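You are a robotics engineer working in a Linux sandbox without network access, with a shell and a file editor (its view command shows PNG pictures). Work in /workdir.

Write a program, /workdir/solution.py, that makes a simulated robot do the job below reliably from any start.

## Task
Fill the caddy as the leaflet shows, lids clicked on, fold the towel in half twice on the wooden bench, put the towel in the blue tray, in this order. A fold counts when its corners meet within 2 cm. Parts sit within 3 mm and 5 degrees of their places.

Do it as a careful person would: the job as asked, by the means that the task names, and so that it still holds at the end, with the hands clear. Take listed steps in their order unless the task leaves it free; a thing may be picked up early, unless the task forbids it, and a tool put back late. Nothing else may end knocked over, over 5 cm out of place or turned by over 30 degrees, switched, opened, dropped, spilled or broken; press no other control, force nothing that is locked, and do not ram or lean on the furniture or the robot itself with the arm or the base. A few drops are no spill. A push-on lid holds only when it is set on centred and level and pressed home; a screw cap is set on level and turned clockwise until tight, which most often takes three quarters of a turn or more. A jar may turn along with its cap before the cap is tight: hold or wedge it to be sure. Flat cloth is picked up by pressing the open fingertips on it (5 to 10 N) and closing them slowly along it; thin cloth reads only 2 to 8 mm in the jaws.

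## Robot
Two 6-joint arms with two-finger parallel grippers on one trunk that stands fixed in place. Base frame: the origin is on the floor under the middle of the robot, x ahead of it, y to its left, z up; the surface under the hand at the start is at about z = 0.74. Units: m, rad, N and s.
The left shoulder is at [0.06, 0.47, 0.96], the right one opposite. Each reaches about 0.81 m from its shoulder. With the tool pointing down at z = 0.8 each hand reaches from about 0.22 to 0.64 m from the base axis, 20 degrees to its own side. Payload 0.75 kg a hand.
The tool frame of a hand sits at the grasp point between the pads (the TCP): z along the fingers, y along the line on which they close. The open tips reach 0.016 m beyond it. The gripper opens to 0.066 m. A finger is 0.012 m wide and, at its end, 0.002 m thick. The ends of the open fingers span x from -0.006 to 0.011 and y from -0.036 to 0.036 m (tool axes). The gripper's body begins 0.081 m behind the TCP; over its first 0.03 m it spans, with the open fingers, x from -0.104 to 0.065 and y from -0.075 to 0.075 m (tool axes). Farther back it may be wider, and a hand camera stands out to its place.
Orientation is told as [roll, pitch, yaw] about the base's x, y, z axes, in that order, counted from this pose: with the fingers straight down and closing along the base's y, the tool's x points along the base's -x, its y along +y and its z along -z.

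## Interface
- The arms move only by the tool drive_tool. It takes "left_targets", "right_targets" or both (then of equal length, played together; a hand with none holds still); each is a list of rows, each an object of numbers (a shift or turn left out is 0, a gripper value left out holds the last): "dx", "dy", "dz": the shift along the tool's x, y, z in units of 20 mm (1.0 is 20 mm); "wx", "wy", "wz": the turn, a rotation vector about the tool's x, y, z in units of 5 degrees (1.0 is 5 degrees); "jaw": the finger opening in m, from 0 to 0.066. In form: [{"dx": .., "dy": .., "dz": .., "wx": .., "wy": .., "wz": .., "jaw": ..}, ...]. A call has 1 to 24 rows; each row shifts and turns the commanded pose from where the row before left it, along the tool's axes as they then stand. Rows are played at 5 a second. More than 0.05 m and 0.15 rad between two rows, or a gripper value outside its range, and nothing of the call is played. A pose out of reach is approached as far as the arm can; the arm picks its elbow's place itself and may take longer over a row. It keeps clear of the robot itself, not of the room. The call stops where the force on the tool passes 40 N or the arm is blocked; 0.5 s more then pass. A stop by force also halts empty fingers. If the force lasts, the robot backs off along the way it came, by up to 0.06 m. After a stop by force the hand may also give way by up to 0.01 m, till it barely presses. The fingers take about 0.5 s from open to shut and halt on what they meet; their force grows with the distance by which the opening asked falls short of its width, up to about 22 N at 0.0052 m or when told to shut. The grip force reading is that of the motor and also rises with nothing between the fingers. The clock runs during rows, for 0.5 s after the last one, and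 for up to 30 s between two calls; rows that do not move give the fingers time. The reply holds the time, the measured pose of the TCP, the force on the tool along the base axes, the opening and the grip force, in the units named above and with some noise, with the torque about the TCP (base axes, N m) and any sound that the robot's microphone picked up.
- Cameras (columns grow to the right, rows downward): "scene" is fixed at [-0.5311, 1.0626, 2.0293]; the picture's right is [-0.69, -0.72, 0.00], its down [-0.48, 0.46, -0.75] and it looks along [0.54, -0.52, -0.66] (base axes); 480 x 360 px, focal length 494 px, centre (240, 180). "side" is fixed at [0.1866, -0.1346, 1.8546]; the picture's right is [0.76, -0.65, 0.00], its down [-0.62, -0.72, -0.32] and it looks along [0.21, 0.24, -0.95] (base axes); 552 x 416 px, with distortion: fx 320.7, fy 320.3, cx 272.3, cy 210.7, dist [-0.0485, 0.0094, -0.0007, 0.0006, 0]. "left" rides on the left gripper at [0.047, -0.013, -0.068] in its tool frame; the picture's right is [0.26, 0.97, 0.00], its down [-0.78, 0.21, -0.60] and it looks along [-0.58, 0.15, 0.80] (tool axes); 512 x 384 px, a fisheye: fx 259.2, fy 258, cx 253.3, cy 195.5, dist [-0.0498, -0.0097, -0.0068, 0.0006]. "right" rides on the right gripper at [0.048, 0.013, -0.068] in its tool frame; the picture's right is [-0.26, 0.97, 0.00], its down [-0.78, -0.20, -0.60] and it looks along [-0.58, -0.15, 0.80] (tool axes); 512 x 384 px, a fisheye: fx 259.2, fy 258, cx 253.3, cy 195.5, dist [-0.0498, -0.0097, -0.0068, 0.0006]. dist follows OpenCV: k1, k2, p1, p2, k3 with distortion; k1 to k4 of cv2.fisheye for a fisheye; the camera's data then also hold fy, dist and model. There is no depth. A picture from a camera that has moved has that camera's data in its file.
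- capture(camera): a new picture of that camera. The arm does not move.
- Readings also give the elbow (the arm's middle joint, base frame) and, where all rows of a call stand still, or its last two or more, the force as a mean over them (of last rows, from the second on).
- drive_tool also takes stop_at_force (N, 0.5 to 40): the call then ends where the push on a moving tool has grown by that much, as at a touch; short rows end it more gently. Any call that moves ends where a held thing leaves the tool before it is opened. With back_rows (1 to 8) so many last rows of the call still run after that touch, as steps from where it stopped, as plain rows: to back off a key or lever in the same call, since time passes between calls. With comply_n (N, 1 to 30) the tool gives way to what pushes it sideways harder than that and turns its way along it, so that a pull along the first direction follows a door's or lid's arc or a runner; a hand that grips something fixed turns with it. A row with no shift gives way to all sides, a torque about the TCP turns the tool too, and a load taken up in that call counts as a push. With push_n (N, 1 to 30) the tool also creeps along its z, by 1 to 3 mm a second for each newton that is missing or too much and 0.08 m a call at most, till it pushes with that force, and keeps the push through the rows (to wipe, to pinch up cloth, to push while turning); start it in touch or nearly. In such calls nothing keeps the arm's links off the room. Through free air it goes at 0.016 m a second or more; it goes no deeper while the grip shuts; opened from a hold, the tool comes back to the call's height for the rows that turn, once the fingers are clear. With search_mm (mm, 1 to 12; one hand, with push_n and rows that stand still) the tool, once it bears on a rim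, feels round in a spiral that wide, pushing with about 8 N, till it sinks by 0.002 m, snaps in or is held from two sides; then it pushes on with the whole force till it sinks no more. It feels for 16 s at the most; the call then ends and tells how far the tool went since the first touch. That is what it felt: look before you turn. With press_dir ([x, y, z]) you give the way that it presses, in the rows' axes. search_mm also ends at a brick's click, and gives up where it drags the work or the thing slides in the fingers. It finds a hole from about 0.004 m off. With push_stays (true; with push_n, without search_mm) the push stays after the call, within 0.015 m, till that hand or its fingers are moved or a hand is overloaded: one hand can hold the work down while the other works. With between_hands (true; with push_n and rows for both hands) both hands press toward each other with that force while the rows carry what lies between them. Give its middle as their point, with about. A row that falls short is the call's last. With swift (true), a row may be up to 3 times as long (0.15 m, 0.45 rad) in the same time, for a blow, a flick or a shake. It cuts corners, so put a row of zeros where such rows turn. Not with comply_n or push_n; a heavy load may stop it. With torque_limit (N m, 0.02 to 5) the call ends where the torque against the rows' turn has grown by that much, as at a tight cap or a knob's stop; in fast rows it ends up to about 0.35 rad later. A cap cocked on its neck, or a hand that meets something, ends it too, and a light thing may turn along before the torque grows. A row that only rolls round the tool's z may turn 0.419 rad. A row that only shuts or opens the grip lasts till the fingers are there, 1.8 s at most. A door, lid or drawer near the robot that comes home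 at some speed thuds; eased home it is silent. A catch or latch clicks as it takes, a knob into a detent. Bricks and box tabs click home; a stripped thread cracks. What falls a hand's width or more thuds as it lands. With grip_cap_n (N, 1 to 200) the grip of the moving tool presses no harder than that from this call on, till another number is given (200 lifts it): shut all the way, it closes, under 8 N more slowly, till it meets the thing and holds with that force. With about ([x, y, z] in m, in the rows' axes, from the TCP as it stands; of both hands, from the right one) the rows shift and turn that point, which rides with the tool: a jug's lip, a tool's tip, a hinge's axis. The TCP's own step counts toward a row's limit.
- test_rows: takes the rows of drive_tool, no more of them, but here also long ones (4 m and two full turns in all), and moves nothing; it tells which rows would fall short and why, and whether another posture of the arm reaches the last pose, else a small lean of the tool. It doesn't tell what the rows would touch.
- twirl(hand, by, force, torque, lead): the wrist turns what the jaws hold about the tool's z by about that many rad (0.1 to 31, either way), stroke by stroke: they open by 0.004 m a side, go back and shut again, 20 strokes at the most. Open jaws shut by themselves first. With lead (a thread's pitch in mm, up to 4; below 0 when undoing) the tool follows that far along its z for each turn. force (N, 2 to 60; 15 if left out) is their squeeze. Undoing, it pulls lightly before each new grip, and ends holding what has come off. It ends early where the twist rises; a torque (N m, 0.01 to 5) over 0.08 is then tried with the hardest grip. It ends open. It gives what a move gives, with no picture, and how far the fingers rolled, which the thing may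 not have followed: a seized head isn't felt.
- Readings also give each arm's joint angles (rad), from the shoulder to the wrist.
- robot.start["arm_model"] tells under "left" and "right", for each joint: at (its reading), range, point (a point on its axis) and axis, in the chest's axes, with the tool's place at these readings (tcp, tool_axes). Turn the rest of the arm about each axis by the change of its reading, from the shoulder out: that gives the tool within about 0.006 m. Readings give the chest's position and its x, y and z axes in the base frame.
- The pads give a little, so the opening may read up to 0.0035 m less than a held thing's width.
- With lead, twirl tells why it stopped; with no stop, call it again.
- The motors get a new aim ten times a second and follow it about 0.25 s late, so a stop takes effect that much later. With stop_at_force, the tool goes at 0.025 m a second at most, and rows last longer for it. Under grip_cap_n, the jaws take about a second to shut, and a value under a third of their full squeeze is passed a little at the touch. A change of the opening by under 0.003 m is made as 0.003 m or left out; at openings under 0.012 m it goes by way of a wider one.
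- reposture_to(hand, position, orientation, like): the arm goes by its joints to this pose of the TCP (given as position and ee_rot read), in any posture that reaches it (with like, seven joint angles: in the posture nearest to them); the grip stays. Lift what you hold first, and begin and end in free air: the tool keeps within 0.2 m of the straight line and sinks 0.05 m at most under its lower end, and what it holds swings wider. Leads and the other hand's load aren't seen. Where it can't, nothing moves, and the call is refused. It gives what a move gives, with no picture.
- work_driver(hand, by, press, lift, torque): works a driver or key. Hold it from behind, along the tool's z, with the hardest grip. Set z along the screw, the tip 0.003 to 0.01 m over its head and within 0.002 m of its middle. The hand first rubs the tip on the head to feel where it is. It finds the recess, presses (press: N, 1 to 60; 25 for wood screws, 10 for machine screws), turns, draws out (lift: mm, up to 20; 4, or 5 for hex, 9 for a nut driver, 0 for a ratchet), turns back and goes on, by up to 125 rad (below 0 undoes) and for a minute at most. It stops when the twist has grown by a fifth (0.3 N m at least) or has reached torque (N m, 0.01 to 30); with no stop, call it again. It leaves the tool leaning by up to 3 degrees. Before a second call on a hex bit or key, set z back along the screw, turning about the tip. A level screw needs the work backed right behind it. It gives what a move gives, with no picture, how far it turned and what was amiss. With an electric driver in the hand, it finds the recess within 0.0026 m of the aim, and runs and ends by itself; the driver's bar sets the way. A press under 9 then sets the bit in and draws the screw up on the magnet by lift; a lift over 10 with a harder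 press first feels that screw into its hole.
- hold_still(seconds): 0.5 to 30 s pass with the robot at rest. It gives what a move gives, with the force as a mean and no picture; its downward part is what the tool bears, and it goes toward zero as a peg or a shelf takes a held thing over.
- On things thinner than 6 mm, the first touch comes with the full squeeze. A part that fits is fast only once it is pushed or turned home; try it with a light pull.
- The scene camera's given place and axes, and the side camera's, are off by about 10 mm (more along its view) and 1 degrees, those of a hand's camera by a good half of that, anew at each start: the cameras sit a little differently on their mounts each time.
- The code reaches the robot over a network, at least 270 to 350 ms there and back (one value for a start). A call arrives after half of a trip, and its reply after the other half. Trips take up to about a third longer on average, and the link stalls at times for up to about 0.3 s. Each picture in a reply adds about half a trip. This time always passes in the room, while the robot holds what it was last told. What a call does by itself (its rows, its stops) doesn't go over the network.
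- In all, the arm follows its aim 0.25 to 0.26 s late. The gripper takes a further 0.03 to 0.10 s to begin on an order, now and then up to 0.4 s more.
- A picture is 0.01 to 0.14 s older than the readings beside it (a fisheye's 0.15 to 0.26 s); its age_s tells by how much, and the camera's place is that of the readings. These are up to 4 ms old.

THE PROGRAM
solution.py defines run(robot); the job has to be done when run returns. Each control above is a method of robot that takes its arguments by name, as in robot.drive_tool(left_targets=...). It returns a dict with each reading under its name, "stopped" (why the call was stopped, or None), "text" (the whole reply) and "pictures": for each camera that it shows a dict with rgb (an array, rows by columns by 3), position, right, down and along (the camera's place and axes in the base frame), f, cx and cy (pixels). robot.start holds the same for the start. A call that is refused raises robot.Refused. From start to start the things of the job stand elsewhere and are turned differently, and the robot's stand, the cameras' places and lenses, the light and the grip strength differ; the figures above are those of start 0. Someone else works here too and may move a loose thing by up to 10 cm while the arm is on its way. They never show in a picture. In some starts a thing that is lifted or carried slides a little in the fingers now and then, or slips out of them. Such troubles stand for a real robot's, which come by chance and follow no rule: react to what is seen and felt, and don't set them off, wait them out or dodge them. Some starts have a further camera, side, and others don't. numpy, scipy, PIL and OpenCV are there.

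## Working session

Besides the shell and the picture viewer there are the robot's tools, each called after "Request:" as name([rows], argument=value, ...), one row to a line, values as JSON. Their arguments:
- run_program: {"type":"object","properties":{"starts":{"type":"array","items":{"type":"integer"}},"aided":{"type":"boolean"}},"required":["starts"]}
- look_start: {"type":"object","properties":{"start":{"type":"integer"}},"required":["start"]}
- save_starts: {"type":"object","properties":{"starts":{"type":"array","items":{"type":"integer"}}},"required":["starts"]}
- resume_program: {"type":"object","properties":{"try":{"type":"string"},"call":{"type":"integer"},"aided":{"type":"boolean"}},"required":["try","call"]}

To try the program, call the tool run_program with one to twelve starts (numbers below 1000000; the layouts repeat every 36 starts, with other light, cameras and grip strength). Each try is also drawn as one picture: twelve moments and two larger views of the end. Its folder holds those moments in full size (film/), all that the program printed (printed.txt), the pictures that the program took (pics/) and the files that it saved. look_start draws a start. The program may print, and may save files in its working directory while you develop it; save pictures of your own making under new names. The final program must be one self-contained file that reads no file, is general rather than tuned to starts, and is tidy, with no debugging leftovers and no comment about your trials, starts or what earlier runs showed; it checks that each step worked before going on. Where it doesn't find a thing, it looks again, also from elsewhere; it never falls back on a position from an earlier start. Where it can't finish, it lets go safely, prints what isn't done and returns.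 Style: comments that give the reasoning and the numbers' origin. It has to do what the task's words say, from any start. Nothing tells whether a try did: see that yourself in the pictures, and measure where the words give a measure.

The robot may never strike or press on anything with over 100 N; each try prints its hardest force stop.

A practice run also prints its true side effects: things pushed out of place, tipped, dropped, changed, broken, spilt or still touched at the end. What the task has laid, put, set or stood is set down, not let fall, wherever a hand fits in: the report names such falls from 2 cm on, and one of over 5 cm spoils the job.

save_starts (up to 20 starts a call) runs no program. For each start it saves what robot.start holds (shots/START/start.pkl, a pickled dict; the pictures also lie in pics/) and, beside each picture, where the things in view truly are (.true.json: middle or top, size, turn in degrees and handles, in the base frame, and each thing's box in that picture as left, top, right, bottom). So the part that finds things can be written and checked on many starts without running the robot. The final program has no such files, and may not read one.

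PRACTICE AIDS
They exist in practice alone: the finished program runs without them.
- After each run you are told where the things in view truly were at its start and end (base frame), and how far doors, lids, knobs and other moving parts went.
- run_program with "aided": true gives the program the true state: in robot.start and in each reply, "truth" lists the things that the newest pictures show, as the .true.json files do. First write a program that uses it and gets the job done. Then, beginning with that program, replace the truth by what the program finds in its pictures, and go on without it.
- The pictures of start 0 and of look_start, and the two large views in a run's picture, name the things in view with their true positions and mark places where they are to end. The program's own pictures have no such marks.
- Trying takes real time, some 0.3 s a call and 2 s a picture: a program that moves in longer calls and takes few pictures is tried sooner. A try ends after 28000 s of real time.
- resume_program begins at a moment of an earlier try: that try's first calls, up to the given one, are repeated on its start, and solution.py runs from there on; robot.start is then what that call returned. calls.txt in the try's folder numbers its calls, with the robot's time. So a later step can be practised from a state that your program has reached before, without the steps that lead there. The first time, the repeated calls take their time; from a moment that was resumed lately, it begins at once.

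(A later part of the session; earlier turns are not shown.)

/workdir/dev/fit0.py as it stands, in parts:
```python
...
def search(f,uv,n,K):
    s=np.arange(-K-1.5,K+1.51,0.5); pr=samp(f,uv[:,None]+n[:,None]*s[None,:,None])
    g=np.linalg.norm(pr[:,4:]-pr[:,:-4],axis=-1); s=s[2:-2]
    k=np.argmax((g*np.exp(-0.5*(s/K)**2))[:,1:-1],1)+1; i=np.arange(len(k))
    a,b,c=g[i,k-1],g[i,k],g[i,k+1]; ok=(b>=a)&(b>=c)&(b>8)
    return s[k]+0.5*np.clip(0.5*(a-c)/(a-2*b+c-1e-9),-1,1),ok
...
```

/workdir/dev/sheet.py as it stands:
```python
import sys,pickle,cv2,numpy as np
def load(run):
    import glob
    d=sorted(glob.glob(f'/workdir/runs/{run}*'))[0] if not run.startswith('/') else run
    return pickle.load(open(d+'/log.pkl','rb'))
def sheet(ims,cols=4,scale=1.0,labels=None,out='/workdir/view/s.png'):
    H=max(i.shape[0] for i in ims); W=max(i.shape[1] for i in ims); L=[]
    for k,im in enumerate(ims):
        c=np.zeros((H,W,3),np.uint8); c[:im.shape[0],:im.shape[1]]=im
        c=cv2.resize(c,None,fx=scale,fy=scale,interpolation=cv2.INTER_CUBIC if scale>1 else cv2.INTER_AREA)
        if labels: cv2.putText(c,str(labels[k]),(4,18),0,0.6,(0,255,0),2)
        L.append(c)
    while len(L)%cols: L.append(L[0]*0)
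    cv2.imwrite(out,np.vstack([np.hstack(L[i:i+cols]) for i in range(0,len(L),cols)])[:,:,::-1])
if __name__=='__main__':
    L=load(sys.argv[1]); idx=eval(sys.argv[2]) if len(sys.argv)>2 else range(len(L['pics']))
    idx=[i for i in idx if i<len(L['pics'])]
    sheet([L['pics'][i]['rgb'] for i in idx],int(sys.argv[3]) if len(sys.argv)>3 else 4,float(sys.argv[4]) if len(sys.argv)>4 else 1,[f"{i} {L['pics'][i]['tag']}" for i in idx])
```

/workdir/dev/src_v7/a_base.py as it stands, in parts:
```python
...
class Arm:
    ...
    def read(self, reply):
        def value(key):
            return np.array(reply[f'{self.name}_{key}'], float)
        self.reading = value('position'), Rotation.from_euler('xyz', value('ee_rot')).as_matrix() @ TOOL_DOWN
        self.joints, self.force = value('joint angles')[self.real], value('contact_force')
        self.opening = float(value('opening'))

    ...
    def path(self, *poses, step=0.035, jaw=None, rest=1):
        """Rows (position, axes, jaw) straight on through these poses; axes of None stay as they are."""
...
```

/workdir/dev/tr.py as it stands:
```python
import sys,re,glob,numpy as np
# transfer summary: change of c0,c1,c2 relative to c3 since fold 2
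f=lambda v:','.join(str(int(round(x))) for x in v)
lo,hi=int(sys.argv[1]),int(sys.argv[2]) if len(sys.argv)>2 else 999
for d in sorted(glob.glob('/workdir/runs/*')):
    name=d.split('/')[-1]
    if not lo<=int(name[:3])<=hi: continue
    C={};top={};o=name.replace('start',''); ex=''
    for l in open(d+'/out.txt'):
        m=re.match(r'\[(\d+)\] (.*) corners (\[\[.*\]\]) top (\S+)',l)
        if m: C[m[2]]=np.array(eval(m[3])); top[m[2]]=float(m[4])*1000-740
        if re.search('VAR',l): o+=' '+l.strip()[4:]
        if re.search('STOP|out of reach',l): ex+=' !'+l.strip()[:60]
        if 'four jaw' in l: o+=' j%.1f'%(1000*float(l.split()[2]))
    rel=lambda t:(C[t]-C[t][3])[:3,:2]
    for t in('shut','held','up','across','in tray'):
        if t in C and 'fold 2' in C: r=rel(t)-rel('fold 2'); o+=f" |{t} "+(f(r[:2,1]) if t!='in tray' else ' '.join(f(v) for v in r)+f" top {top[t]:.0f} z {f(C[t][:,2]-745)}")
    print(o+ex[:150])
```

View /workdir/view/s.png

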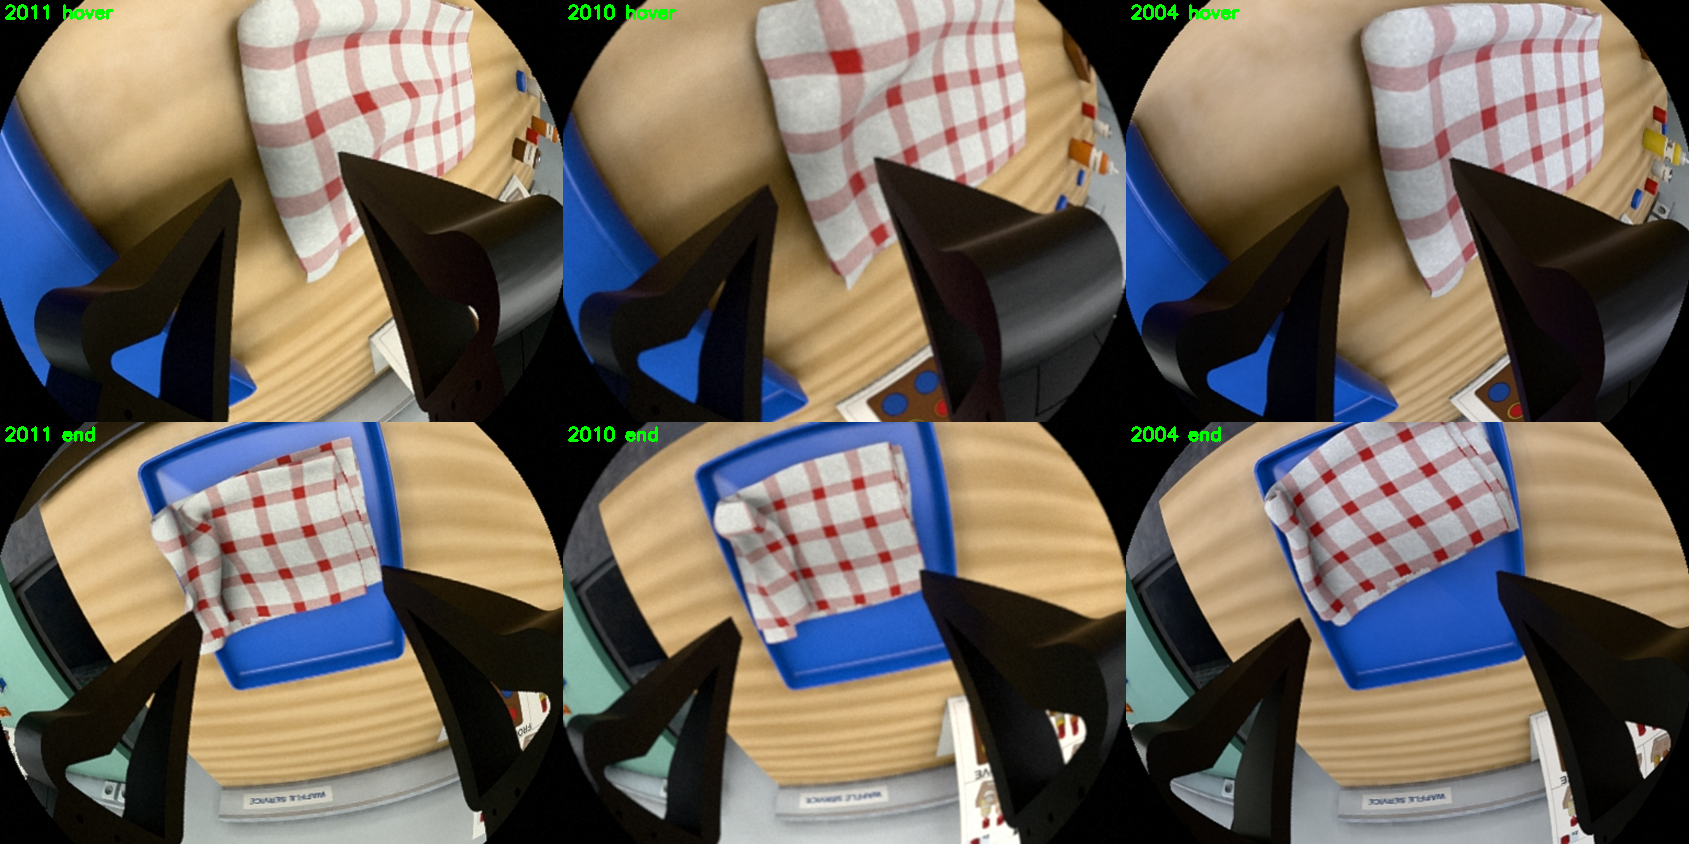

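```bash
cd /workdir && cat > dev/gp.py <<'E'
import sys,re,glob,os,numpy as np
R=[]
for d in sorted(glob.glob('/workdir/runs/*')):
    name=d.split('/')[-1]
    if not int(sys.argv[1])<=int(name[:3])<=int(sys.argv[2]) or not os.path.exists(d+'/out.txt'): continue
    t=open(d+'/out.txt').read(); C={m[1]:(np.array(eval(m[2])),float(m[3])) for m in re.finditer(r'\] (.*) corners (\[\[.*\]\]) top (\S+)',t)}
    if 'in tray' not in C: continue
    sh=re.findall(r'(touch|shut) r p=\[(.*?)\] e=\[(.*?)\].*F=\[(.*?)\] jaw=(\S+)',t); v=lambda s:np.array(s.split(),float)
    a,b=C['fold 2'][0],C['in tray'][0]; r=((b-b[3])-(a-a[3]))[:3,:2]; m=a[:,:2].mean(0)
    br=re.search(r'bearing (\S+)',t)
    p0,p=v(sh[-2][1])*1000,v(sh[-1][1])*1000; j=float(re.findall(r'four jaw (\S+)',t)[-1])*1000; end=float(re.findall(r'scoop room \S+ \S+ (\S+)',t)[-1])*1000
    R.append((r[0,1],f"{name.replace('start','')} n{len(sh)//2} shift {r[0,1]:3d} {r[1,1]:3d} {r[2,1]:3d} x {r[0,0]-r[1,0]:3d} | hand {(p[:2]-m).round()} z {p0[2]-740:.0f} {p[2]-740:.0f} jaw {float(sh[-1][4])*1000:.1f} {j:.1f} top {C['fold 2'][1]*1000-740:.0f} c0-c3 {(a[0]-a[3])[:2]} c0-c1 {(a[0]-a[1])[:2]} br {br and br[1]} end {end:.0f} Fz {v(sh[-1][3])[2]:.0f} {(re.findall('VAR (.*)',t) or [''])[0]}"))
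for r in sorted(R): print(r[1])
E
python dev/gp.py 75 81; cat dev/res.py
```

```text
081_2011 n1 shift -19  -1  -1 x  13 | hand [-100. -206.] z 23 18 jaw 2.7 2.0 top 27 c0-c3 [3 3] c0-c1 [ 2 -2] br -4.2 end -0 Fz 10 
076_245 n1 shift -16 -10  -8 x   4 | hand [-101. -203.] z 21 16 jaw 4.2 2.3 top 28 c0-c3 [0 6] c0-c1 [-1 -1] br -1.6 end 1 Fz 8 1
075_227 n1 shift -15  -7  -2 x   7 | hand [-101. -202.] z 34 28 jaw 11.5 3.5 top 34 c0-c3 [-4 19] c0-c1 [1 3] br -2.6 end -12 Fz 10 1
076_246 n1 shift -15  -7  -5 x   5 | hand [ -88. -211.] z 20 14 jaw 3.9 2.8 top 34 c0-c3 [-3  6] c0-c1 [-2  6] br -1.0 end 2 Fz 9 0
075_231 n1 shift -13   2   0 x  -1 | hand [-114. -194.] z 20 16 jaw 3.9 3.1 top 29 c0-c3 [ 2 11] c0-c1 [-4 18] br -5.7 end 3 Fz 11 1
076_237 n1 shift -13 -12  -8 x   1 | hand [ -94. -213.] z 28 21 jaw 7.2 6.1 top 28 c0-c3 [1 0] c0-c1 [ 0 -3] br -0.5 end 6 Fz 7 1
076_240 n1 shift -12 -11  -7 x   0 | hand [ -86. -211.] z 28 24 jaw 4.6 3.0 top 28 c0-c3 [0 6] c0-c1 [1 0] br -1.0 end -1 Fz 9 0
075_229 n1 shift -11   0  -1 x   5 | hand [-119. -200.] z 22 15 jaw 4.9 4.2 top 29 c0-c3 [ 18 -14] c0-c1 [-4 14] br 0.0 end 5 Fz 8 1
076_244 n1 shift -11 -10  -7 x   2 | hand [ -89. -207.] z 28 21 jaw 5.9 4.0 top 33 c0-c3 [4 0] c0-c1 [ 2 -3] br -1.6 end -3 Fz 10 0
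081_2004 n1 shift -11 -12  -6 x   7 | hand [ -99. -206.] z 27 22 jaw 1.5 1.3 top 29 c0-c3 [1 6] c0-c1 [ 5 -5] br -3.6 end -4 Fz 12 
081_2013 n1 shift -11  -8  -3 x   1 | hand [ -89. -209.] z 27 22 jaw 3.2 3.0 top 28 c0-c3 [-2  7] c0-c1 [-3  3] br 0.0 end 2 Fz 8 
081_2008 n1 shift -10  -7  -5 x   0 | hand [ -89. -207.] z 28 23 jaw 4.2 3.8 top 32 c0-c3 [0 5] c0-c1 [-2  5] br -1.0 end -2 Fz 8 
081_2014 n1 shift -10  -7  -2 x   3 | hand [ -83. -212.] z 25 22 jaw 3.6 3.3 top 32 c0-c3 [-2  4] c0-c1 [ 3 -3] br 1.6 end -2 Fz 10 
075_224 n1 shift  -9 -11  -8 x  -1 | hand [ -92. -214.] z 24 17 jaw 4.3 2.9 top 36 c0-c3 [2 5] c0-c1 [ 3 -3] br -0.5 end 1 Fz 10 0
076_239 n1 shift  -9  -4 -14 x  -5 | hand [ -88. -197.] z 23 18 jaw 1.5 1.5 top 43 c0-c3 [-2 16] c0-c1 [-1 13] br 0.5 end 2 Fz 9 1
075_230 n1 shift  -8  -4  -3 x   1 | hand [ -94. -200.] z 23 19 jaw 3.2 3.0 top 39 c0-c3 [2 5] c0-c1 [-4  7] br -0.5 end 1 Fz 12 0
075_234 n1 shift  -8   1  -1 x   7 | hand [ -92. -182.] z 23 16 jaw 8.4 3.4 top 41 c0-c3 [  1 -18] c0-c1 [-9 -5] br 0.0 end -0 Fz 8 0
081_2007 n1 shift  -8  -4  -1 x   1 | hand [ -93. -208.] z 24 18 jaw 7.4 4.9 top 40 c0-c3 [1 7] c0-c1 [0 2] br -1.0 end 1 Fz 8 
076_236 n1 shift  -7  -6  -1 x   1 | hand [ -94. -198.] z 19 17 jaw 3.2 3.0 top 31 c0-c3 [ 6 -1] c0-c1 [0 1] br 0.0 end 4 Fz 11 0
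075_223 n4 shift  -6   2  -6 x   6 | hand [ -89. -173.] z 25 17 jaw 4.4 2.2 top 27 c0-c3 [8 2] c0-c1 [0 6] br 0.5 end 1 Fz 12 1
075_228 n1 shift  -6  -8  -8 x   7 | hand [ -87. -207.] z 27 23 jaw 2.0 1.6 top 43 c0-c3 [2 2] c0-c1 [ 2 -5] br -0.5 end -6 Fz 12 0
076_242 n1 shift  -3  -4   0 x   1 | hand [-106. -191.] z 24 19 jaw 5.9 3.5 top 41 c0-c3 [-4  5] c0-c1 [-4 -8] br -5.2 end -4 Fz 10 0
076_243 n1 shift  -2  -2   1 x  -1 | hand [ -97. -208.] z 24 19 jaw 4.6 3.3 top 30 c0-c3 [3 5] c0-c1 [ 4 -1] br -0.5 end 3 Fz 11 1
075_232 n1 shift  -1  -1  -1 x   4 | hand [-104. -202.] z 25 19 jaw 4.3 3.1 top 35 c0-c3 [-4 14] c0-c1 [-1 -1] br -5.2 end 2 Fz 8 0
081_2006 n1 shift  -1   2  -1 x   1 | hand [ -95. -207.] z 23 17 jaw 5.3 5.0 top 33 c0-c3 [ 4 10] c0-c1 [2 1] br -1.0 end -1 Fz 9 
075_225 n1 shift   0  13  -5 x -13 | hand [-112. -187.] z 23 19 jaw 4.4 3.9 top 30 c0-c3 [12 -4] c0-c1 [16 42] br -2.6 end 5 Fz 10 1
075_226 n1 shift   0   4   1 x   0 | hand [ -95. -200.] z 22 18 jaw 3.6 3.0 top 34 c0-c3 [ 1 10] c0-c1 [3 4] br -2.1 end -1 Fz 12 0
075_233 n1 shift   0   4  -2 x  -6 | hand [ -95. -202.] z 24 20 jaw 4.5 3.4 top 34 c0-c3 [-2 11] c0-c1 [-4 17] br 0.5 end -4 Fz 11 1
076_235 n1 shift   1   1  -3 x  -1 | hand [ -90. -209.] z 32 25 jaw 5.9 3.3 top 44 c0-c3 [7 1] c0-c1 [0 3] br 2.1 end 3 Fz 10 1
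081_2010 n1 shift   1   1   0 x  -1 | hand [ -93. -208.] z 21 17 jaw 3.6 3.3 top 31 c0-c3 [-5 10] c0-c1 [1 0] br -2.1 end -0 Fz 12 
076_238 n1 shift   2   2   0 x   0 | hand [-102. -209.] z 21 14 jaw 4.7 2.2 top 37 c0-c3 [6 4] c0-c1 [0 0] br -0.5 end 4 Fz 11 0
076_241 n1 shift   2   2   0 x  -1 | hand [ -91. -207.] z 23 20 jaw 3.3 2.6 top 44 c0-c3 [1 6] c0-c1 [ 3 -2] br 0.0 end 1 Fz 13 1
081_2005 n1 shift   2   2   0 x   0 | hand [ -99. -205.] z 24 18 jaw 5.4 4.8 top 37 c0-c3 [4 9] c0-c1 [-1  0] br -0.5 end -2 Fz 8 
081_2003 n1 shift   3   3   1 x   0 | hand [ -89. -206.] z 23 17 jaw 6.3 2.3 top 51 c0-c3 [-6  7] c0-c1 [-3  4] br 2.6 end -4 Fz 9 
081_2012 n1 shift   3   5   1 x   0 | hand [ -90. -217.] z 23 16 jaw 5.6 2.2 top 44 c0-c3 [-4  9] c0-c1 [-2  6] br 0.5 end 6 Fz 5 
081_2009 n1 shift   5   5   1 x  -2 | hand [ -87. -199.] z 22 18 jaw 3.8 3.2 top 32 c0-c3 [36  6] c0-c1 [-1  5] br -0.5 end 2 Fz 10 
# resumed experiments: rebuild the rig from the source run's log, pop a configuration
import json
from types import SimpleNamespace as NS
def thaw(robot,tag='laid'):
    n=startno(); d=sorted(glob.glob(f'/workdir/runs/*_start{n}/log.pkl'))[0]; L=pickle.load(open(d,'rb'))
    k=[i for i,p in enumerate(L['pics']) if p['tag']==tag][0]; call=L['pics'][k]['call']+1
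    sp=Spy(robot); rig=Rig(NS(start=L['start'])); rig.robot=sp
    for a in rig.arms:
        a.robot=sp
        for p in [p for p in L['pics'] if p['cam']==a.name and 'view' in p and p['tag'] in('low','hover','high')][-1:]:
            v=p['view']; pos,axes=v['tool']; a.mount=Camera(a.mount.lens,axes.T@(v['position']-pos),axes.T@v['axes']); a.wood=v['wood']
            a.read(p['reading']); a.read_camera(p)
            def res(x): a.wrist_error=x; return turn_of(a.axes@axes.T)
            a.wrist_error=least_squares(res,np.zeros(3)).x
        pos,ax=np.array(L['start'][a.name+'_position']),TOOL_DOWN
        a.read(robot.start); a.halt(); a.jaw=OPEN if a.opening>0.06 else a.opening
    sp.last=robot.start
    Q=json.load(open('/workdir/dev/queue.json')); cfg=Q.pop(0); json.dump(Q,open('/workdir/dev/queue.json','w')); print('VAR',json.dumps(cfg).replace('"','').replace(': ','=').replace(', ',','))
    T=[t for c in L['log'][:call] for t in c['reply'].get('truth') or []]
    tr=[t for t in T if 'tray' in t['name']][-1]; C=np.array([t for t in T if t['name']=='towel'][-1]['own_corners'])
    return sp,rig,Patch(at_height(C[3]-np.r_[PACKET/2,0],BENCH_Z+0.002),0.0,PACKET),Patch(at_height(tr['centre'],TRAY_RIM),wrap(tr['yaw']*DEG,90*DEG),TRAY),cfg
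```

```bash
cd /workdir && python dev/tr.py 66 72 | cut -c1-175 | sed 's/ top.*//' ; ls -la --time-style=full-iso runs | awk '{print $7,$9}' | grep -E " 0(6[7-9]|7[0-2])" | head -8
```

```text
066_187 1 j4.2 |across 1,2 |in tray 4,1 0,2 -3,1
066_188 2 ![26] right hand out of reach, approached as far as the arm c !STOP an arm was stopped while it carried the towel
066_189 0 j3.0 |across -6,10 |in tray 10,-7 6,9 0,-6
066_190 1 j2.1 |across -20,-4 |in tray 18,-19 -2,-4 0,-6
066_191 2 ![26] right hand out of reach, approached as far as the arm c !STOP an arm was stopped while it carried the towel
066_192 0 j3.5 |across -2,1 |in tray 0,-2 1,1 -1,-1
066_193 1 j3.7 |across -7,-6 |in tray -3,-6 -3,-4 -2,0
066_194 2 ![26] right hand out of reach, approached as far as the arm c !STOP an arm was stopped while it carried the towel
066_195 0 j2.6 |across 0,0 |in tray -1,1 0,1 -2,2
066_196 1 j2.7 |across -12,-7 |in tray 3,-13 0,-8 -3,-8
066_197 2 ![26] right hand out of reach, approached as far as the arm c !STOP an arm was stopped while it carried the towel
066_198 0 j3.1 |across -20,-2 |in tray 27,-20 1,-1 -1,-1
067_198 {w=56,tilt=30,gap=10,d=46,h=3.5,push=8} j3.1 |held -2,-1 |across -10,-4 |in tray 9,-15 2,-10 1,-9
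068_198 {w=42,tilt=35,gap=9,d=23} j3.4 |held -15,0 |across -16,-1 |in tray 25,-15 1,-2 -1,-1
069_198 {w=50,tilt=30,gap=8,d=42,h=2.0,push=8} j6.5 |held 0,0 |across -6,0 |in tray 27,-6 1,1 -2,-4
070_198 {w=46,tilt=30,gap=8,d=38,h=3.0,push=8,fwd=20} j7.7 |held -1,0 |across -2,-1 |in tray 4,-2 0,-1 -1,-1
071_198 {w=36,tilt=30,gap=10,d=17.3,fwd=-30} j2.9 |held 1,1 |across -1,0 |in tray -1,-2 -2,0 -2,-4
072_198 {w=36,tilt=30,gap=10,d=17.3,fwd=30} j2.6 |held -7,0 |across -5,1 |in tray 10,-4 -1,1 -2,1
22:58:44.475489093 067_start198
23:02:10.131487094 068_start198
23:05:44.771485007 069_start198
23:08:07.383483621 070_start198
23:11:41.467481540 071_start198
23:14:44.175479764 072_start198
```

```bash
cd /workdir && python - <<'E'
import sys,glob,cv2; sys.path[:0]=['/workdir/dev']
from sheet import sheet,load
A=[];B=[];la=[];lb=[]
for r in ('076_start237','076_start240','076_start245','076_start238','076_start241'):
    L=load(r)
    for tag,X,l in(('touch',A,la),('shut',B,lb)):
        p=[p for p in L['pics'] if p['tag']==tag and p['cam']=='right'][-1]; X.append(p['rgb'][60:330,150:390]); l.append(r[-3:]+tag)
sheet(A+B,5,1.45,la+lb)
E
```

```text
(no output)
```

View /workdir/view/s.png

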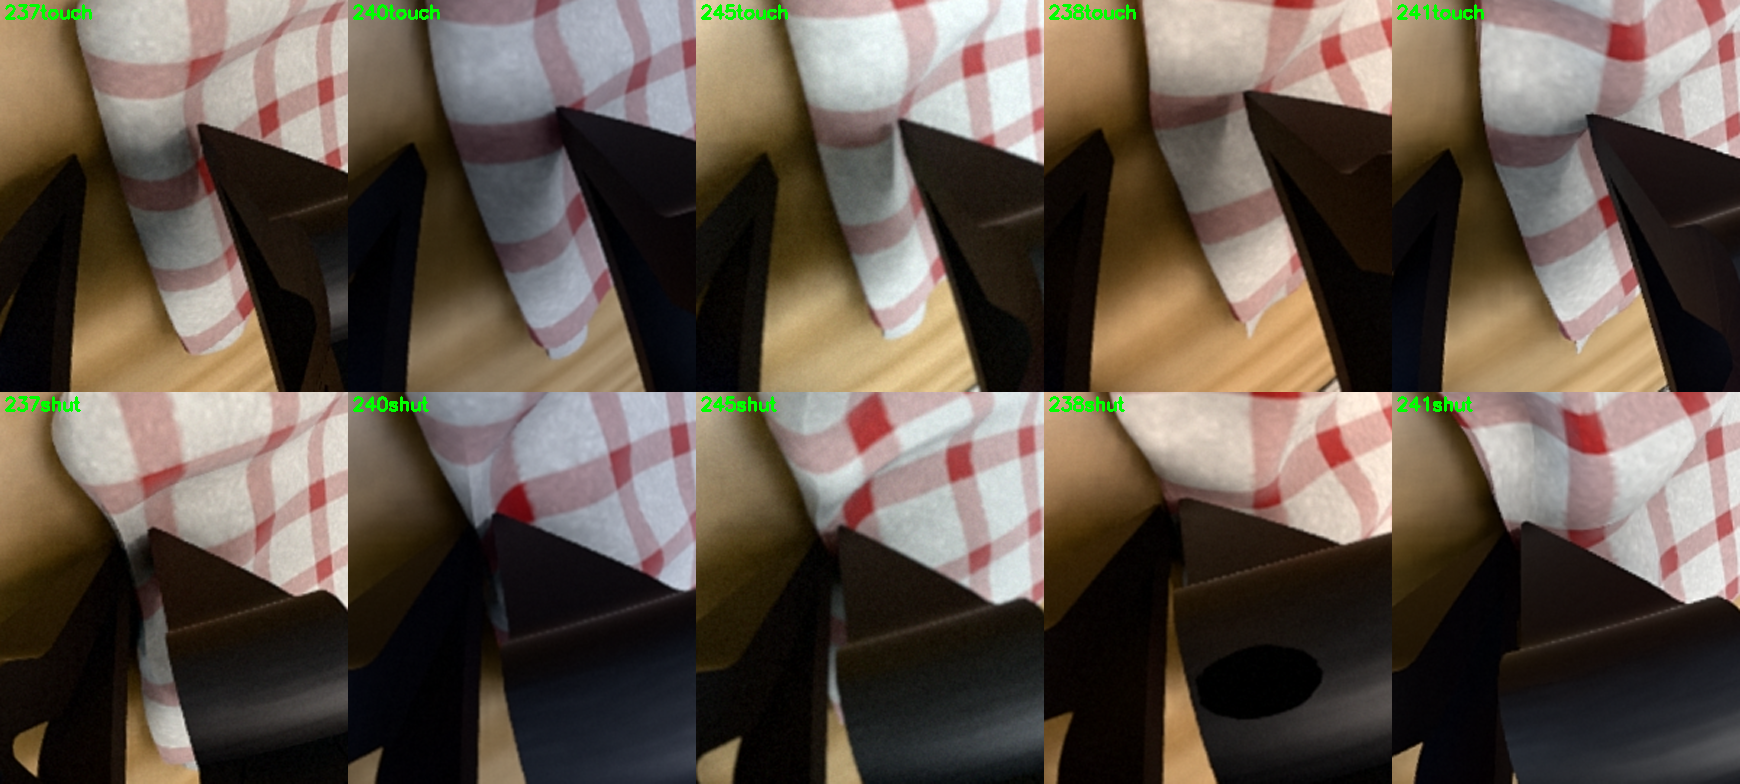

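```bash
cd /workdir; wc -l src/*.py; cat src/g_towel.py
```

```text
   515 src/a_base.py
   107 src/b_calib.py
   261 src/c_shapes.py
    70 src/d_find.py
   128 src/e_clothsee.py
    68 src/f_cloth.py
   308 src/g_towel.py
   513 src/h_caddy.py
    37 src/i_run.py
  2007 total


# ---------------------------------------------------------------- folding the towel

TRIES = 3
PACKET = np.array([0.16, 0.225])    # the towel folded twice; the second fold's loop takes up some length
INSET = {'left': 0.032, 'right': 0.026}     # from a hand to the towel's end; the left one keeps off the caddy
OFF_MIDDLE = 0.014      # the folded towel is taken so much nearer its crease, where its layers lie closer together
TO_CORNER = np.array([0.136, 0.031])    # from the tips to the corner that trails from them (the pleat takes 24 mm)
# The right fingertips' way for the second fold, counted from its end: towards the hem, along the crease and up
# (mm), then the hand's turn, its lean to the hem and its slope (degrees). It stays within half the crease's length
# of the crease's middle, so the lying half is never tugged. It swings out over the hem, so the corners trail and
# aren't tucked under, and it rises by no more than 45 degrees, as the two layers part once they hang free.
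# The hand turns and slopes as the crease does, or the cloth would have to wrinkle to make up the difference.
SWING = [(62, -338, 132, -65, 0, 12), (114, -285, 139, -35, 0, 22), (140, -230, 137, -10, 0, 28),
         (151, -178, 124, 10, 5, 30), (145, -121, 105, 30, 10, 30), (128, -77, 84, 45, 15, 28), (97, -43, 65, 59, 20, 24)]
# Two stops on its last stretch: the pose, where the trailing corner lies then in a fold that comes out true
# (mm from the lying corner, as measured), and what share of a miss along each side the hand makes up for.
SWING_STOPS = [((60, -18, 45, 73, 22, 18), (53, -57), (0.0, 0.35)), ((28, -4, 32, 82, 25, 12), (28, -24), (0.9, 0.9))]


def touches_leaflet(views, towel):
    """Whether white paper shows right behind the towel's far edge, where otherwise there is bare wood."""
    strip = Patch(towel.middle + towel.ways[0] * (TOWEL[0] / 2 + 0.008), towel.bearing, (0.008, TOWEL[1] - 0.02))
    votes = np.clip(sum(view.at(strip.grid(0.002), cloth_evidence(view)) for view in views), -1, 1).mean(0)
    return (votes > 0).sum() * 0.002 > 0.02


def find_towel_and_tray(rig):
    """The spread towel lies in the middle of the bench and the tray on its right, give or take 0.15 m.

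    Returns both, and whether the leaflet may be standing on the towel.
    """
    for shift in ((0, 0, 0), (0.03, 0.06, 0.05), (0, -0.05, 0.08)):
        views = survey(rig, shift)
        towel = find_patch(views, cloth_evidence, Patch(rig.bench + [-0.08, 0, 0.002], 0, TOWEL), 0.14, 15 * DEG)
        tray = find_patch(views[1::2], tray_evidence,
                          Patch(at_height(rig.bench - [0.14, 0.365, 0], TRAY_RIM), 0, TRAY), 0.16, 30 * DEG)
        if towel and tray:
            return towel, tray, touches_leaflet(views, towel)
    raise Trouble(f"the {'tray' if towel else 'towel'} is nowhere to be seen")


def find_from_above(rig, what, evidence, guess, slack):
    """Finds a patch with the right hand's camera, from ever higher up. Returns it and the view."""
    right = rig.right
    for height, wider in ((0.93, 0.0), (1.0, 0.06), (1.07, 0.12)):
        # From beside its near half, the camera sees it between and behind the fingers.
        rig.move(right, holding(right, at_height(guess.middle - AHEAD * 0.05, height), TOOL_DOWN), jaw=OPEN, rest=2)
        rig.robot.tag=what  #D
        view = rig.look(right)
        patch = find_patch([view], evidence, guess, slack + wider, (12 + 150 * wider) * DEG)
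        if patch:
            return patch, view
    raise Trouble(f'the {what} is nowhere to be seen')


def crease_axes(arm, bearing):
    """The fingers close along the towel's short side; the left hand leans away from the caddy beside it."""
    return tool_axes(bearing - 90 * DEG, 15 * DEG if arm.side > 0 else 0.0, bearing + 90 * DEG)


def pinch_midline(rig, towel):
    """Takes the towel halfway along both short sides. Returns the two points, or None."""
    ahead, across = towel.ways
    points = {arm: towel.middle + across * arm.side * (TOWEL[1] / 2 - INSET[arm.name]) for arm in rig.arms}
    axes = {arm: crease_axes(arm, towel.bearing) for arm in rig.arms}
    width = 0.040   # the pleat is then deep enough to hold
    # From high up a hand sees both long edges; from low down it sees to the millimetre where it is on the checks.
    # The hands turn by way of straight ahead, as the other way round ends at the wrist's stop.
    rig.play({arm: arm.path(*(holding(arm, at_height(points[arm], 0.97), facing)
                              for facing in (TOOL_DOWN, tool_axes(towel.bearing - 90 * DEG))), rest=2)
              for arm in rig.arms})
    rig.robot.tag='high'  #D
    high = {arm: rig.look(arm) for arm in rig.arms}
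    there = find_patch(list(high.values()), cloth_evidence, towel, 0.06, 3 * DEG)
    if there is None or np.linalg.norm(there.middle - towel.middle) > 0.025:     # it has been moved
        return None
    middles = {arm: halfway(high[arm], points[arm], ahead, TOWEL[0]) for arm in rig.arms}
    if all(middle is None for middle in middles.values()):
        return None
    points = {arm: either(middles[arm], points[arm]) for arm in rig.arms}
    rig.play({arm: arm.path(holding(arm, at_height(points[arm], 0.815), axes[arm]), jaw=width, rest=2)
              for arm in rig.arms})
    rig.robot.tag='low'  #D
    for arm in rig.arms:
        low, outward, inset = rig.look(arm), across * arm.side, INSET[arm.name]
        point = either(same_spot(high[arm], points[arm], low), points[arm])
        points[arm] = point + outward * (either(cloth_end(low, point, outward, inset, 0.02), inset) - inset)
    taken = pinch(rig, rig.arms, lambda arm, height, _: tips_at(at_height(points[arm], BENCH_Z + height), axes[arm]),
                  width, 9.0)
    return points if taken else None


def crease_place(towel, tray, caddy):
    """The middle of the first fold: level with the tray, no nearer than the hands can lean, and with
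    room for a finger between the towel's ends and the tray and the caddy, as far as these leave any."""
    right = tray.grid(0.01)[..., 1].max() + 0.03 + TOWEL[1] / 2
    left = surfaces([caddy])[:, 1].min() - 0.02 - TOWEL[1] / 2
    y = np.clip(towel.middle[1], right, left) if right < left else max(0.4 * left + 0.6 * right, right - 0.012)
    return np.array([np.clip(tray.middle[0] - 0.078, 0.31, 0.375), y, BENCH_Z])


def first_fold(rig, caddy):
    """Lifts the towel by its midline, so that the halves hang together, and lays it down with the crease nearest.

    Both hands keep their hold. Returns where their tips are and the tray.
    """
    for _ in range(TRIES):
        towel, tray, pinned = find_towel_and_tray(rig)
        log_towel(rig,'start')  #D
        points = pinch_midline(rig, towel)
        if points:
            break
        rig.play({arm: arm.path(holding(arm, at_height(arm.goal[0], 0.97), TOOL_DOWN)) for arm in rig.arms})
    else:
        raise Trouble('the towel cannot be picked up')
    half = np.linalg.norm(points[rig.left] - points[rig.right]) / 2 - 0.002     # a little slack
    ends = {arm: crease_place(towel, tray, caddy) + LEFT * arm.side * half for arm in rig.arms}

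    def pose(arm, back, height, lean=0.0):
        # The left hand, which lets go first, leans so that its pleat falls away from the cloth.
        lean *= DEG if arm is rig.left else 0
        return holding(arm, ends[arm] + [back, 0, height], turn(-LEFT * lean) @ crease_axes(arm, 0.0))

    print('pinned',pinned)  #D
    if pinned:      # Lifted at once, it would take the leaflet along. Drawn flat, it comes free within 0.08 m.
        points = {arm: at_height(point - AHEAD * 0.09, BENCH_Z + 0.016) for arm, point in points.items()}
        carry_cloth(rig, {arm: arm.path(holding(arm, points[arm], crease_axes(arm, towel.bearing)), step=0.005, rest=2)
                          for arm in rig.arms})
    # It hangs 0.14 m from the tips.
    carry_cloth(rig, {arm: arm.path(holding(arm, at_height(points[arm], 0.905), crease_axes(arm, towel.bearing)),
                                    step=0.015, rest=0) for arm in rig.arms})
    carry_cloth(rig, {arm: arm.path(pose(arm, 0.20, 0.17), step=0.015, rest=6) for arm in rig.arms})
    # The hem first meets the bench at a shallow angle, so that both layers trail the same way;
    # then the hands sink no faster than they draw, which keeps the cloth from piling up.
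    paths = {}
    for arm in rig.arms:
        stops = [arm.goal, pose(arm, 0.11, 0.115), pose(arm, 0.05, 0.045, 10), pose(arm, 0, 0.012, 25)]
        rows = [row for a, b, count in zip(stops, stops[1:], (8, 11, 5)) for row in between(a, b, count, 0.0)]
        paths[arm] = rows + rows[-1:] * 5
    carry_cloth(rig, paths)
    log_towel(rig,'fold 1')  #D
    return ends, tray


def draw_aside(rig, ends, tray):
    """Draws the folded towel along until the right hand can reach its left end, where the left hand then lets go.

    The right end rises clear of the tray. Returns where the left hand held it.
    """
    left, right = rig.arms
    span = np.linalg.norm(ends[left] - ends[right])
    # The second fold comes half a span from the left hand, and wants room for a tilted hand beside the tray.
    y = min(ends[left][1], tray.grid(0.01)[..., 1].max() + 0.08 + span / 2, 0.085)
    count = max(8, int((ends[left][1] - y) / 0.012))
    paths = {left: [], right: []}
    for share in np.arange(1, count + 1) / count:
        point, height = ends[left] + LEFT * (y - ends[left][1]) * share, 0.012 + 0.098 * min(1, 2 * share)
        apart = math.sqrt(span ** 2 - height ** 2) - 0.11 * height      # the crease sags, so it spans less
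        paths[left].append((*holding(left, point + UP * 0.012, left.goal[1]), 0.0))
        paths[right].append((*holding(right, point + [0, -apart, height], crease_axes(right, 0.0)), 0.0))
    carry_cloth(rig, paths)
    release_cloth(rig, [left])
    return point


def watch_corner(rig, held):
    """Puts the left hand where it sees the hem and leaves room for the right one.

    Returns the lying half's outer corner and the bearing of its short side.
    """
    left = rig.left
    rig.move(left, holding(left, held + [0.03, 0.07, 0.16], tool_axes(-45 * DEG)), jaw=OPEN, rest=0)
    # From over the corner, with the fingers shut, neither they nor the right hand hide the hem.
    for offset, slack in (((0.14, 0.12, 0.18), 0.05), ((0.11, 0.14, 0.24), 0.12)):
        rig.move(left, holding(left, held + offset, tool_axes(-25 * DEG, 20 * DEG, -90 * DEG)), jaw=0.0, rest=2)
        rig.robot.tag='static'  #D
        view = rig.look(left)
        corner = cloth_corner(view, held + [TO_CORNER[0], 0.02, 0], 0.0, slack)
        if corner is not None:
            near, far = (cloth_end(view, corner - LEFT * back, AHEAD, 0.0, 0.045) for back in (0.02, 0.13))
            bearing = 0.0 if near is None or far is None else math.atan2(far - near, 0.11)
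            return either(cloth_corner(view, corner, bearing, 0.01), corner), bearing
    raise Trouble("the towel's corner is nowhere to be seen")


def second_fold(rig, held):
    """The right hand, which still has the crease, brings its end over onto the other, watched by the left one.

    Returns the folded towel and whether its corners were seen to meet.
    """
    left, right = rig.arms
    corner, bearing = watch_corner(rig, held)
    C=log_towel(rig,'drawn'); print('seen static',((corner-C[2:].mean(0))[:2]*1000).round(),'bearing %.1f'%(bearing/DEG))  #D
    ways = about_z(bearing).T[:2]
    lying = Patch(corner - PACKET / 2 @ ways, bearing, PACKET)

    def pose(ahead, across, height, yaw, lean, slope):
        tips = at_height(corner + (np.array([ahead, across]) / 1000 - TO_CORNER + shift) @ ways, BENCH_Z + height / 1000)
        yaw = bearing + yaw * DEG
        return holding(right, tips, turn(np.cross(along(yaw), UP) * slope * DEG) @ tool_axes(yaw, lean * DEG, yaw - 90 * DEG))

    def swing(*stops, step=0.012):
        for stop in stops:      # with a halt at each, in which the cloth comes to rest
            carry_cloth(rig, {right: right.path(pose(*stop), step=step, rest=2)})

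    stops = SWING
    for attempt in range(TRIES):
        shift = np.zeros(2)
        for stop, expected, share in SWING_STOPS:
            swing(*stops, stop)
            stops, expected = [], np.array(expected) / 1000
            C=log_towel(rig,'p4' if share[0]==0 else 'p5')  #D
            # The top half turns by twice the angle by which the fold is still askew.
            seen = cloth_corner(rig.look(left), corner + expected @ ways, bearing - stop[0] / 200, 0.06, lying)
            miss = None if seen is None else ways @ (seen - corner) - expected
            if miss is not None:
                # Drawn towards the robot, the corner also swings to the left, by 0.6 of that.
                made_up = miss * share
                shift += np.clip([-made_up[0], -made_up[1] - 0.6 * made_up[0]], (-0.015, -0.008), (0.015, 0.025))
            print('seen',seen is not None and (((seen-C[:2].mean(0))[:2]*1000).round(),(miss*1000).round()),(shift*1000).round())  #D
        # Cloth cannot be pushed back, and a wrinkle in the hem drops out only when it is lifted again.
        true = miss is not None and abs(miss[0]) < 0.028 and -0.035 < miss[1] + 0.6 * miss[0] < 0.018
        if true or attempt == TRIES - 1:
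            break
        stops = SWING[:1:-1] + SWING[1:]
    # The tips stay high until they are there, or they would drag the lying half along.
    for height in (28, 15):
        swing((0, 0, height, 90, 25, 5), step=0.008)
        log_towel(rig,'p6' if height==28 else 'p7'); show(rig,right)  #D
    release_cloth(rig, [right], way=unit(UP + 0.15 * ways[0]))     # cloth that hangs on a finger isn't drawn back then
    rig.robot.tag='laid'  #D
    outer = cloth_corner(rig.look(left), corner, bearing, 0.04)
    print('seen outer',outer is not None and ((outer-corner)[:2]*1000).round(),true)  #D
    rig.move(left, (np.array([0.36, 0.30, 1.0]), TOOL_DOWN), jaw=OPEN)
    return lying, true and outer is not None and np.linalg.norm(outer - corner) < 0.02


def scoop_loop(rig, packet, point, tray, width):
    """Takes the folded towel by the loop of its second fold, which holds all four layers together.

    The hand is tilted, so that the lower tip gets under the loop. It takes no more than the loop, as the upper
    tip would otherwise gather more of the top layers than the lower one of the bottom, and shift the corners.
    Returns the point held and the tilt, or None.
    """
    right, gap, depth = rig.right, 0.010, 0.87 * width - 0.014      # the lower tip goes from gap outside to depth inside
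    ahead, across = packet.ways
    # At the rim's height the lower finger stands out by 14 mm, and 1 mm more for each degree of tilt.
    room = (point - tray.middle) @ tray.ways[1] - TRAY[1] / 2 - gap - 0.008
    tilt = np.clip((room - 0.014) / 0.001, 0, 30) * DEG
    axes = right.leaned(point + across * depth + UP * TIP, tool_axes(packet.bearing, tilt, packet.bearing + 90 * DEG), ahead)

    def pose(_, height, jaw):   # the lower tip slides along the bench while the upper one comes down
        lower = point + across * (depth - (gap + depth) * jaw / width) + UP * height
        return tips_at(lower + axes[:, 1] * jaw / 2, axes)

    rig.move(right, pose(right, 0.06, width), pose(right, 0.03, width), step=0.02, jaw=width, rest=2)
    rig.robot.tag='hover'  #D
    end = cloth_end(rig.look(right), point + UP * 0.008, -across, 0.0, 0.025)   # it bulges 8 mm over the bench
    print('scoop room %.3f %.0f'%(room,tilt/DEG),end)  #D
    if end is None:
        return None
    point = point - across * end
    return (point + across * depth, tilt) if pinch(rig, [right], pose, width, 2.0) else None


def put_in_tray(rig, packet, tray):
    """Draws the towel over the tray's rim by its last fold. Hanging free, its layers would fan out."""
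    right = rig.right
    for width in (0.036, 0.040, 0.045, 0.052):
        tray, _ = find_from_above(rig, 'tray', tray_evidence, tray, 0.11)
        packet, view = find_from_above(rig, 'folded towel', cloth_evidence, packet, 0.05)
        if width==0.036: log_towel(rig,'fold 2')  #D
        across = packet.ways[1]
        loop, open_end = (packet.middle + way * either(cloth_end(view, at_height(packet.middle, BENCH_Z + height), way,
                                                                 PACKET[1] / 2), PACKET[1] / 2)
                          for way, height in ((-across, 0.018), (across, 0.003)))
        taken = scoop_loop(rig, packet, at_height(loop - packet.ways[0] * OFF_MIDDLE, BENCH_Z), tray, width)
        if taken:
            break
    else:
        raise Trouble('the folded towel cannot be picked up')
    held, tilt = taken
    print('four jaw',right.opening)  #D
    line = tray.middle + tray.ways[0] * np.clip((held - tray.middle) @ tray.ways[0], -0.018 - OFF_MIDDLE, 0.018 - OFF_MIDDLE)

    def tips(point, z, bearing=tray.bearing, tilt=tilt):
        return holding(right, at_height(point, z), tool_axes(bearing, tilt, bearing + 90 * DEG))

    # The open end has to drop in clear of the left wall, which is 0.103 m from the middle. Its last corner
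    # lags by up to 0.02 m, as the towel is drawn out and a little askew.
    end = 0.103 - 0.022 - (open_end - held) @ across
    log_towel(rig,'held'); print('end',end)  #D
    carry_cloth(rig, {right: right.path(tips(held - across * 0.015, 0.79, packet.bearing),
                                        tips(held - across * 0.06, 0.84, packet.bearing),
                                        tips(line + tray.ways[1] * 0.02, 0.84),
                                        tips(line + tray.ways[1] * end, TRAY_RIM + 0.02), step=0.012)})
    log_towel(rig,'across')  #D
    # The towel is a little longer than the tray is wide, so the loop is brought back, well over the right wall's
    # rim, and set down inside it.
    rig.move(right, tips(line - tray.ways[1] * 0.085, TRAY_RIM + 0.028, tilt=10 * DEG),
             tips(line - tray.ways[1] * 0.078, TRAY_FLOOR + 0.022, tilt=5 * DEG), step=0.008)
    release_cloth(rig, [right], 0.02)
    tray, view = find_from_above(rig, 'tray', tray_or_cloth_evidence, tray, 0.02)
    log_towel(rig,'in tray')  #D
    if not lies_in(view, tray):
        raise Trouble("the towel doesn't lie wholly in the tray")
```

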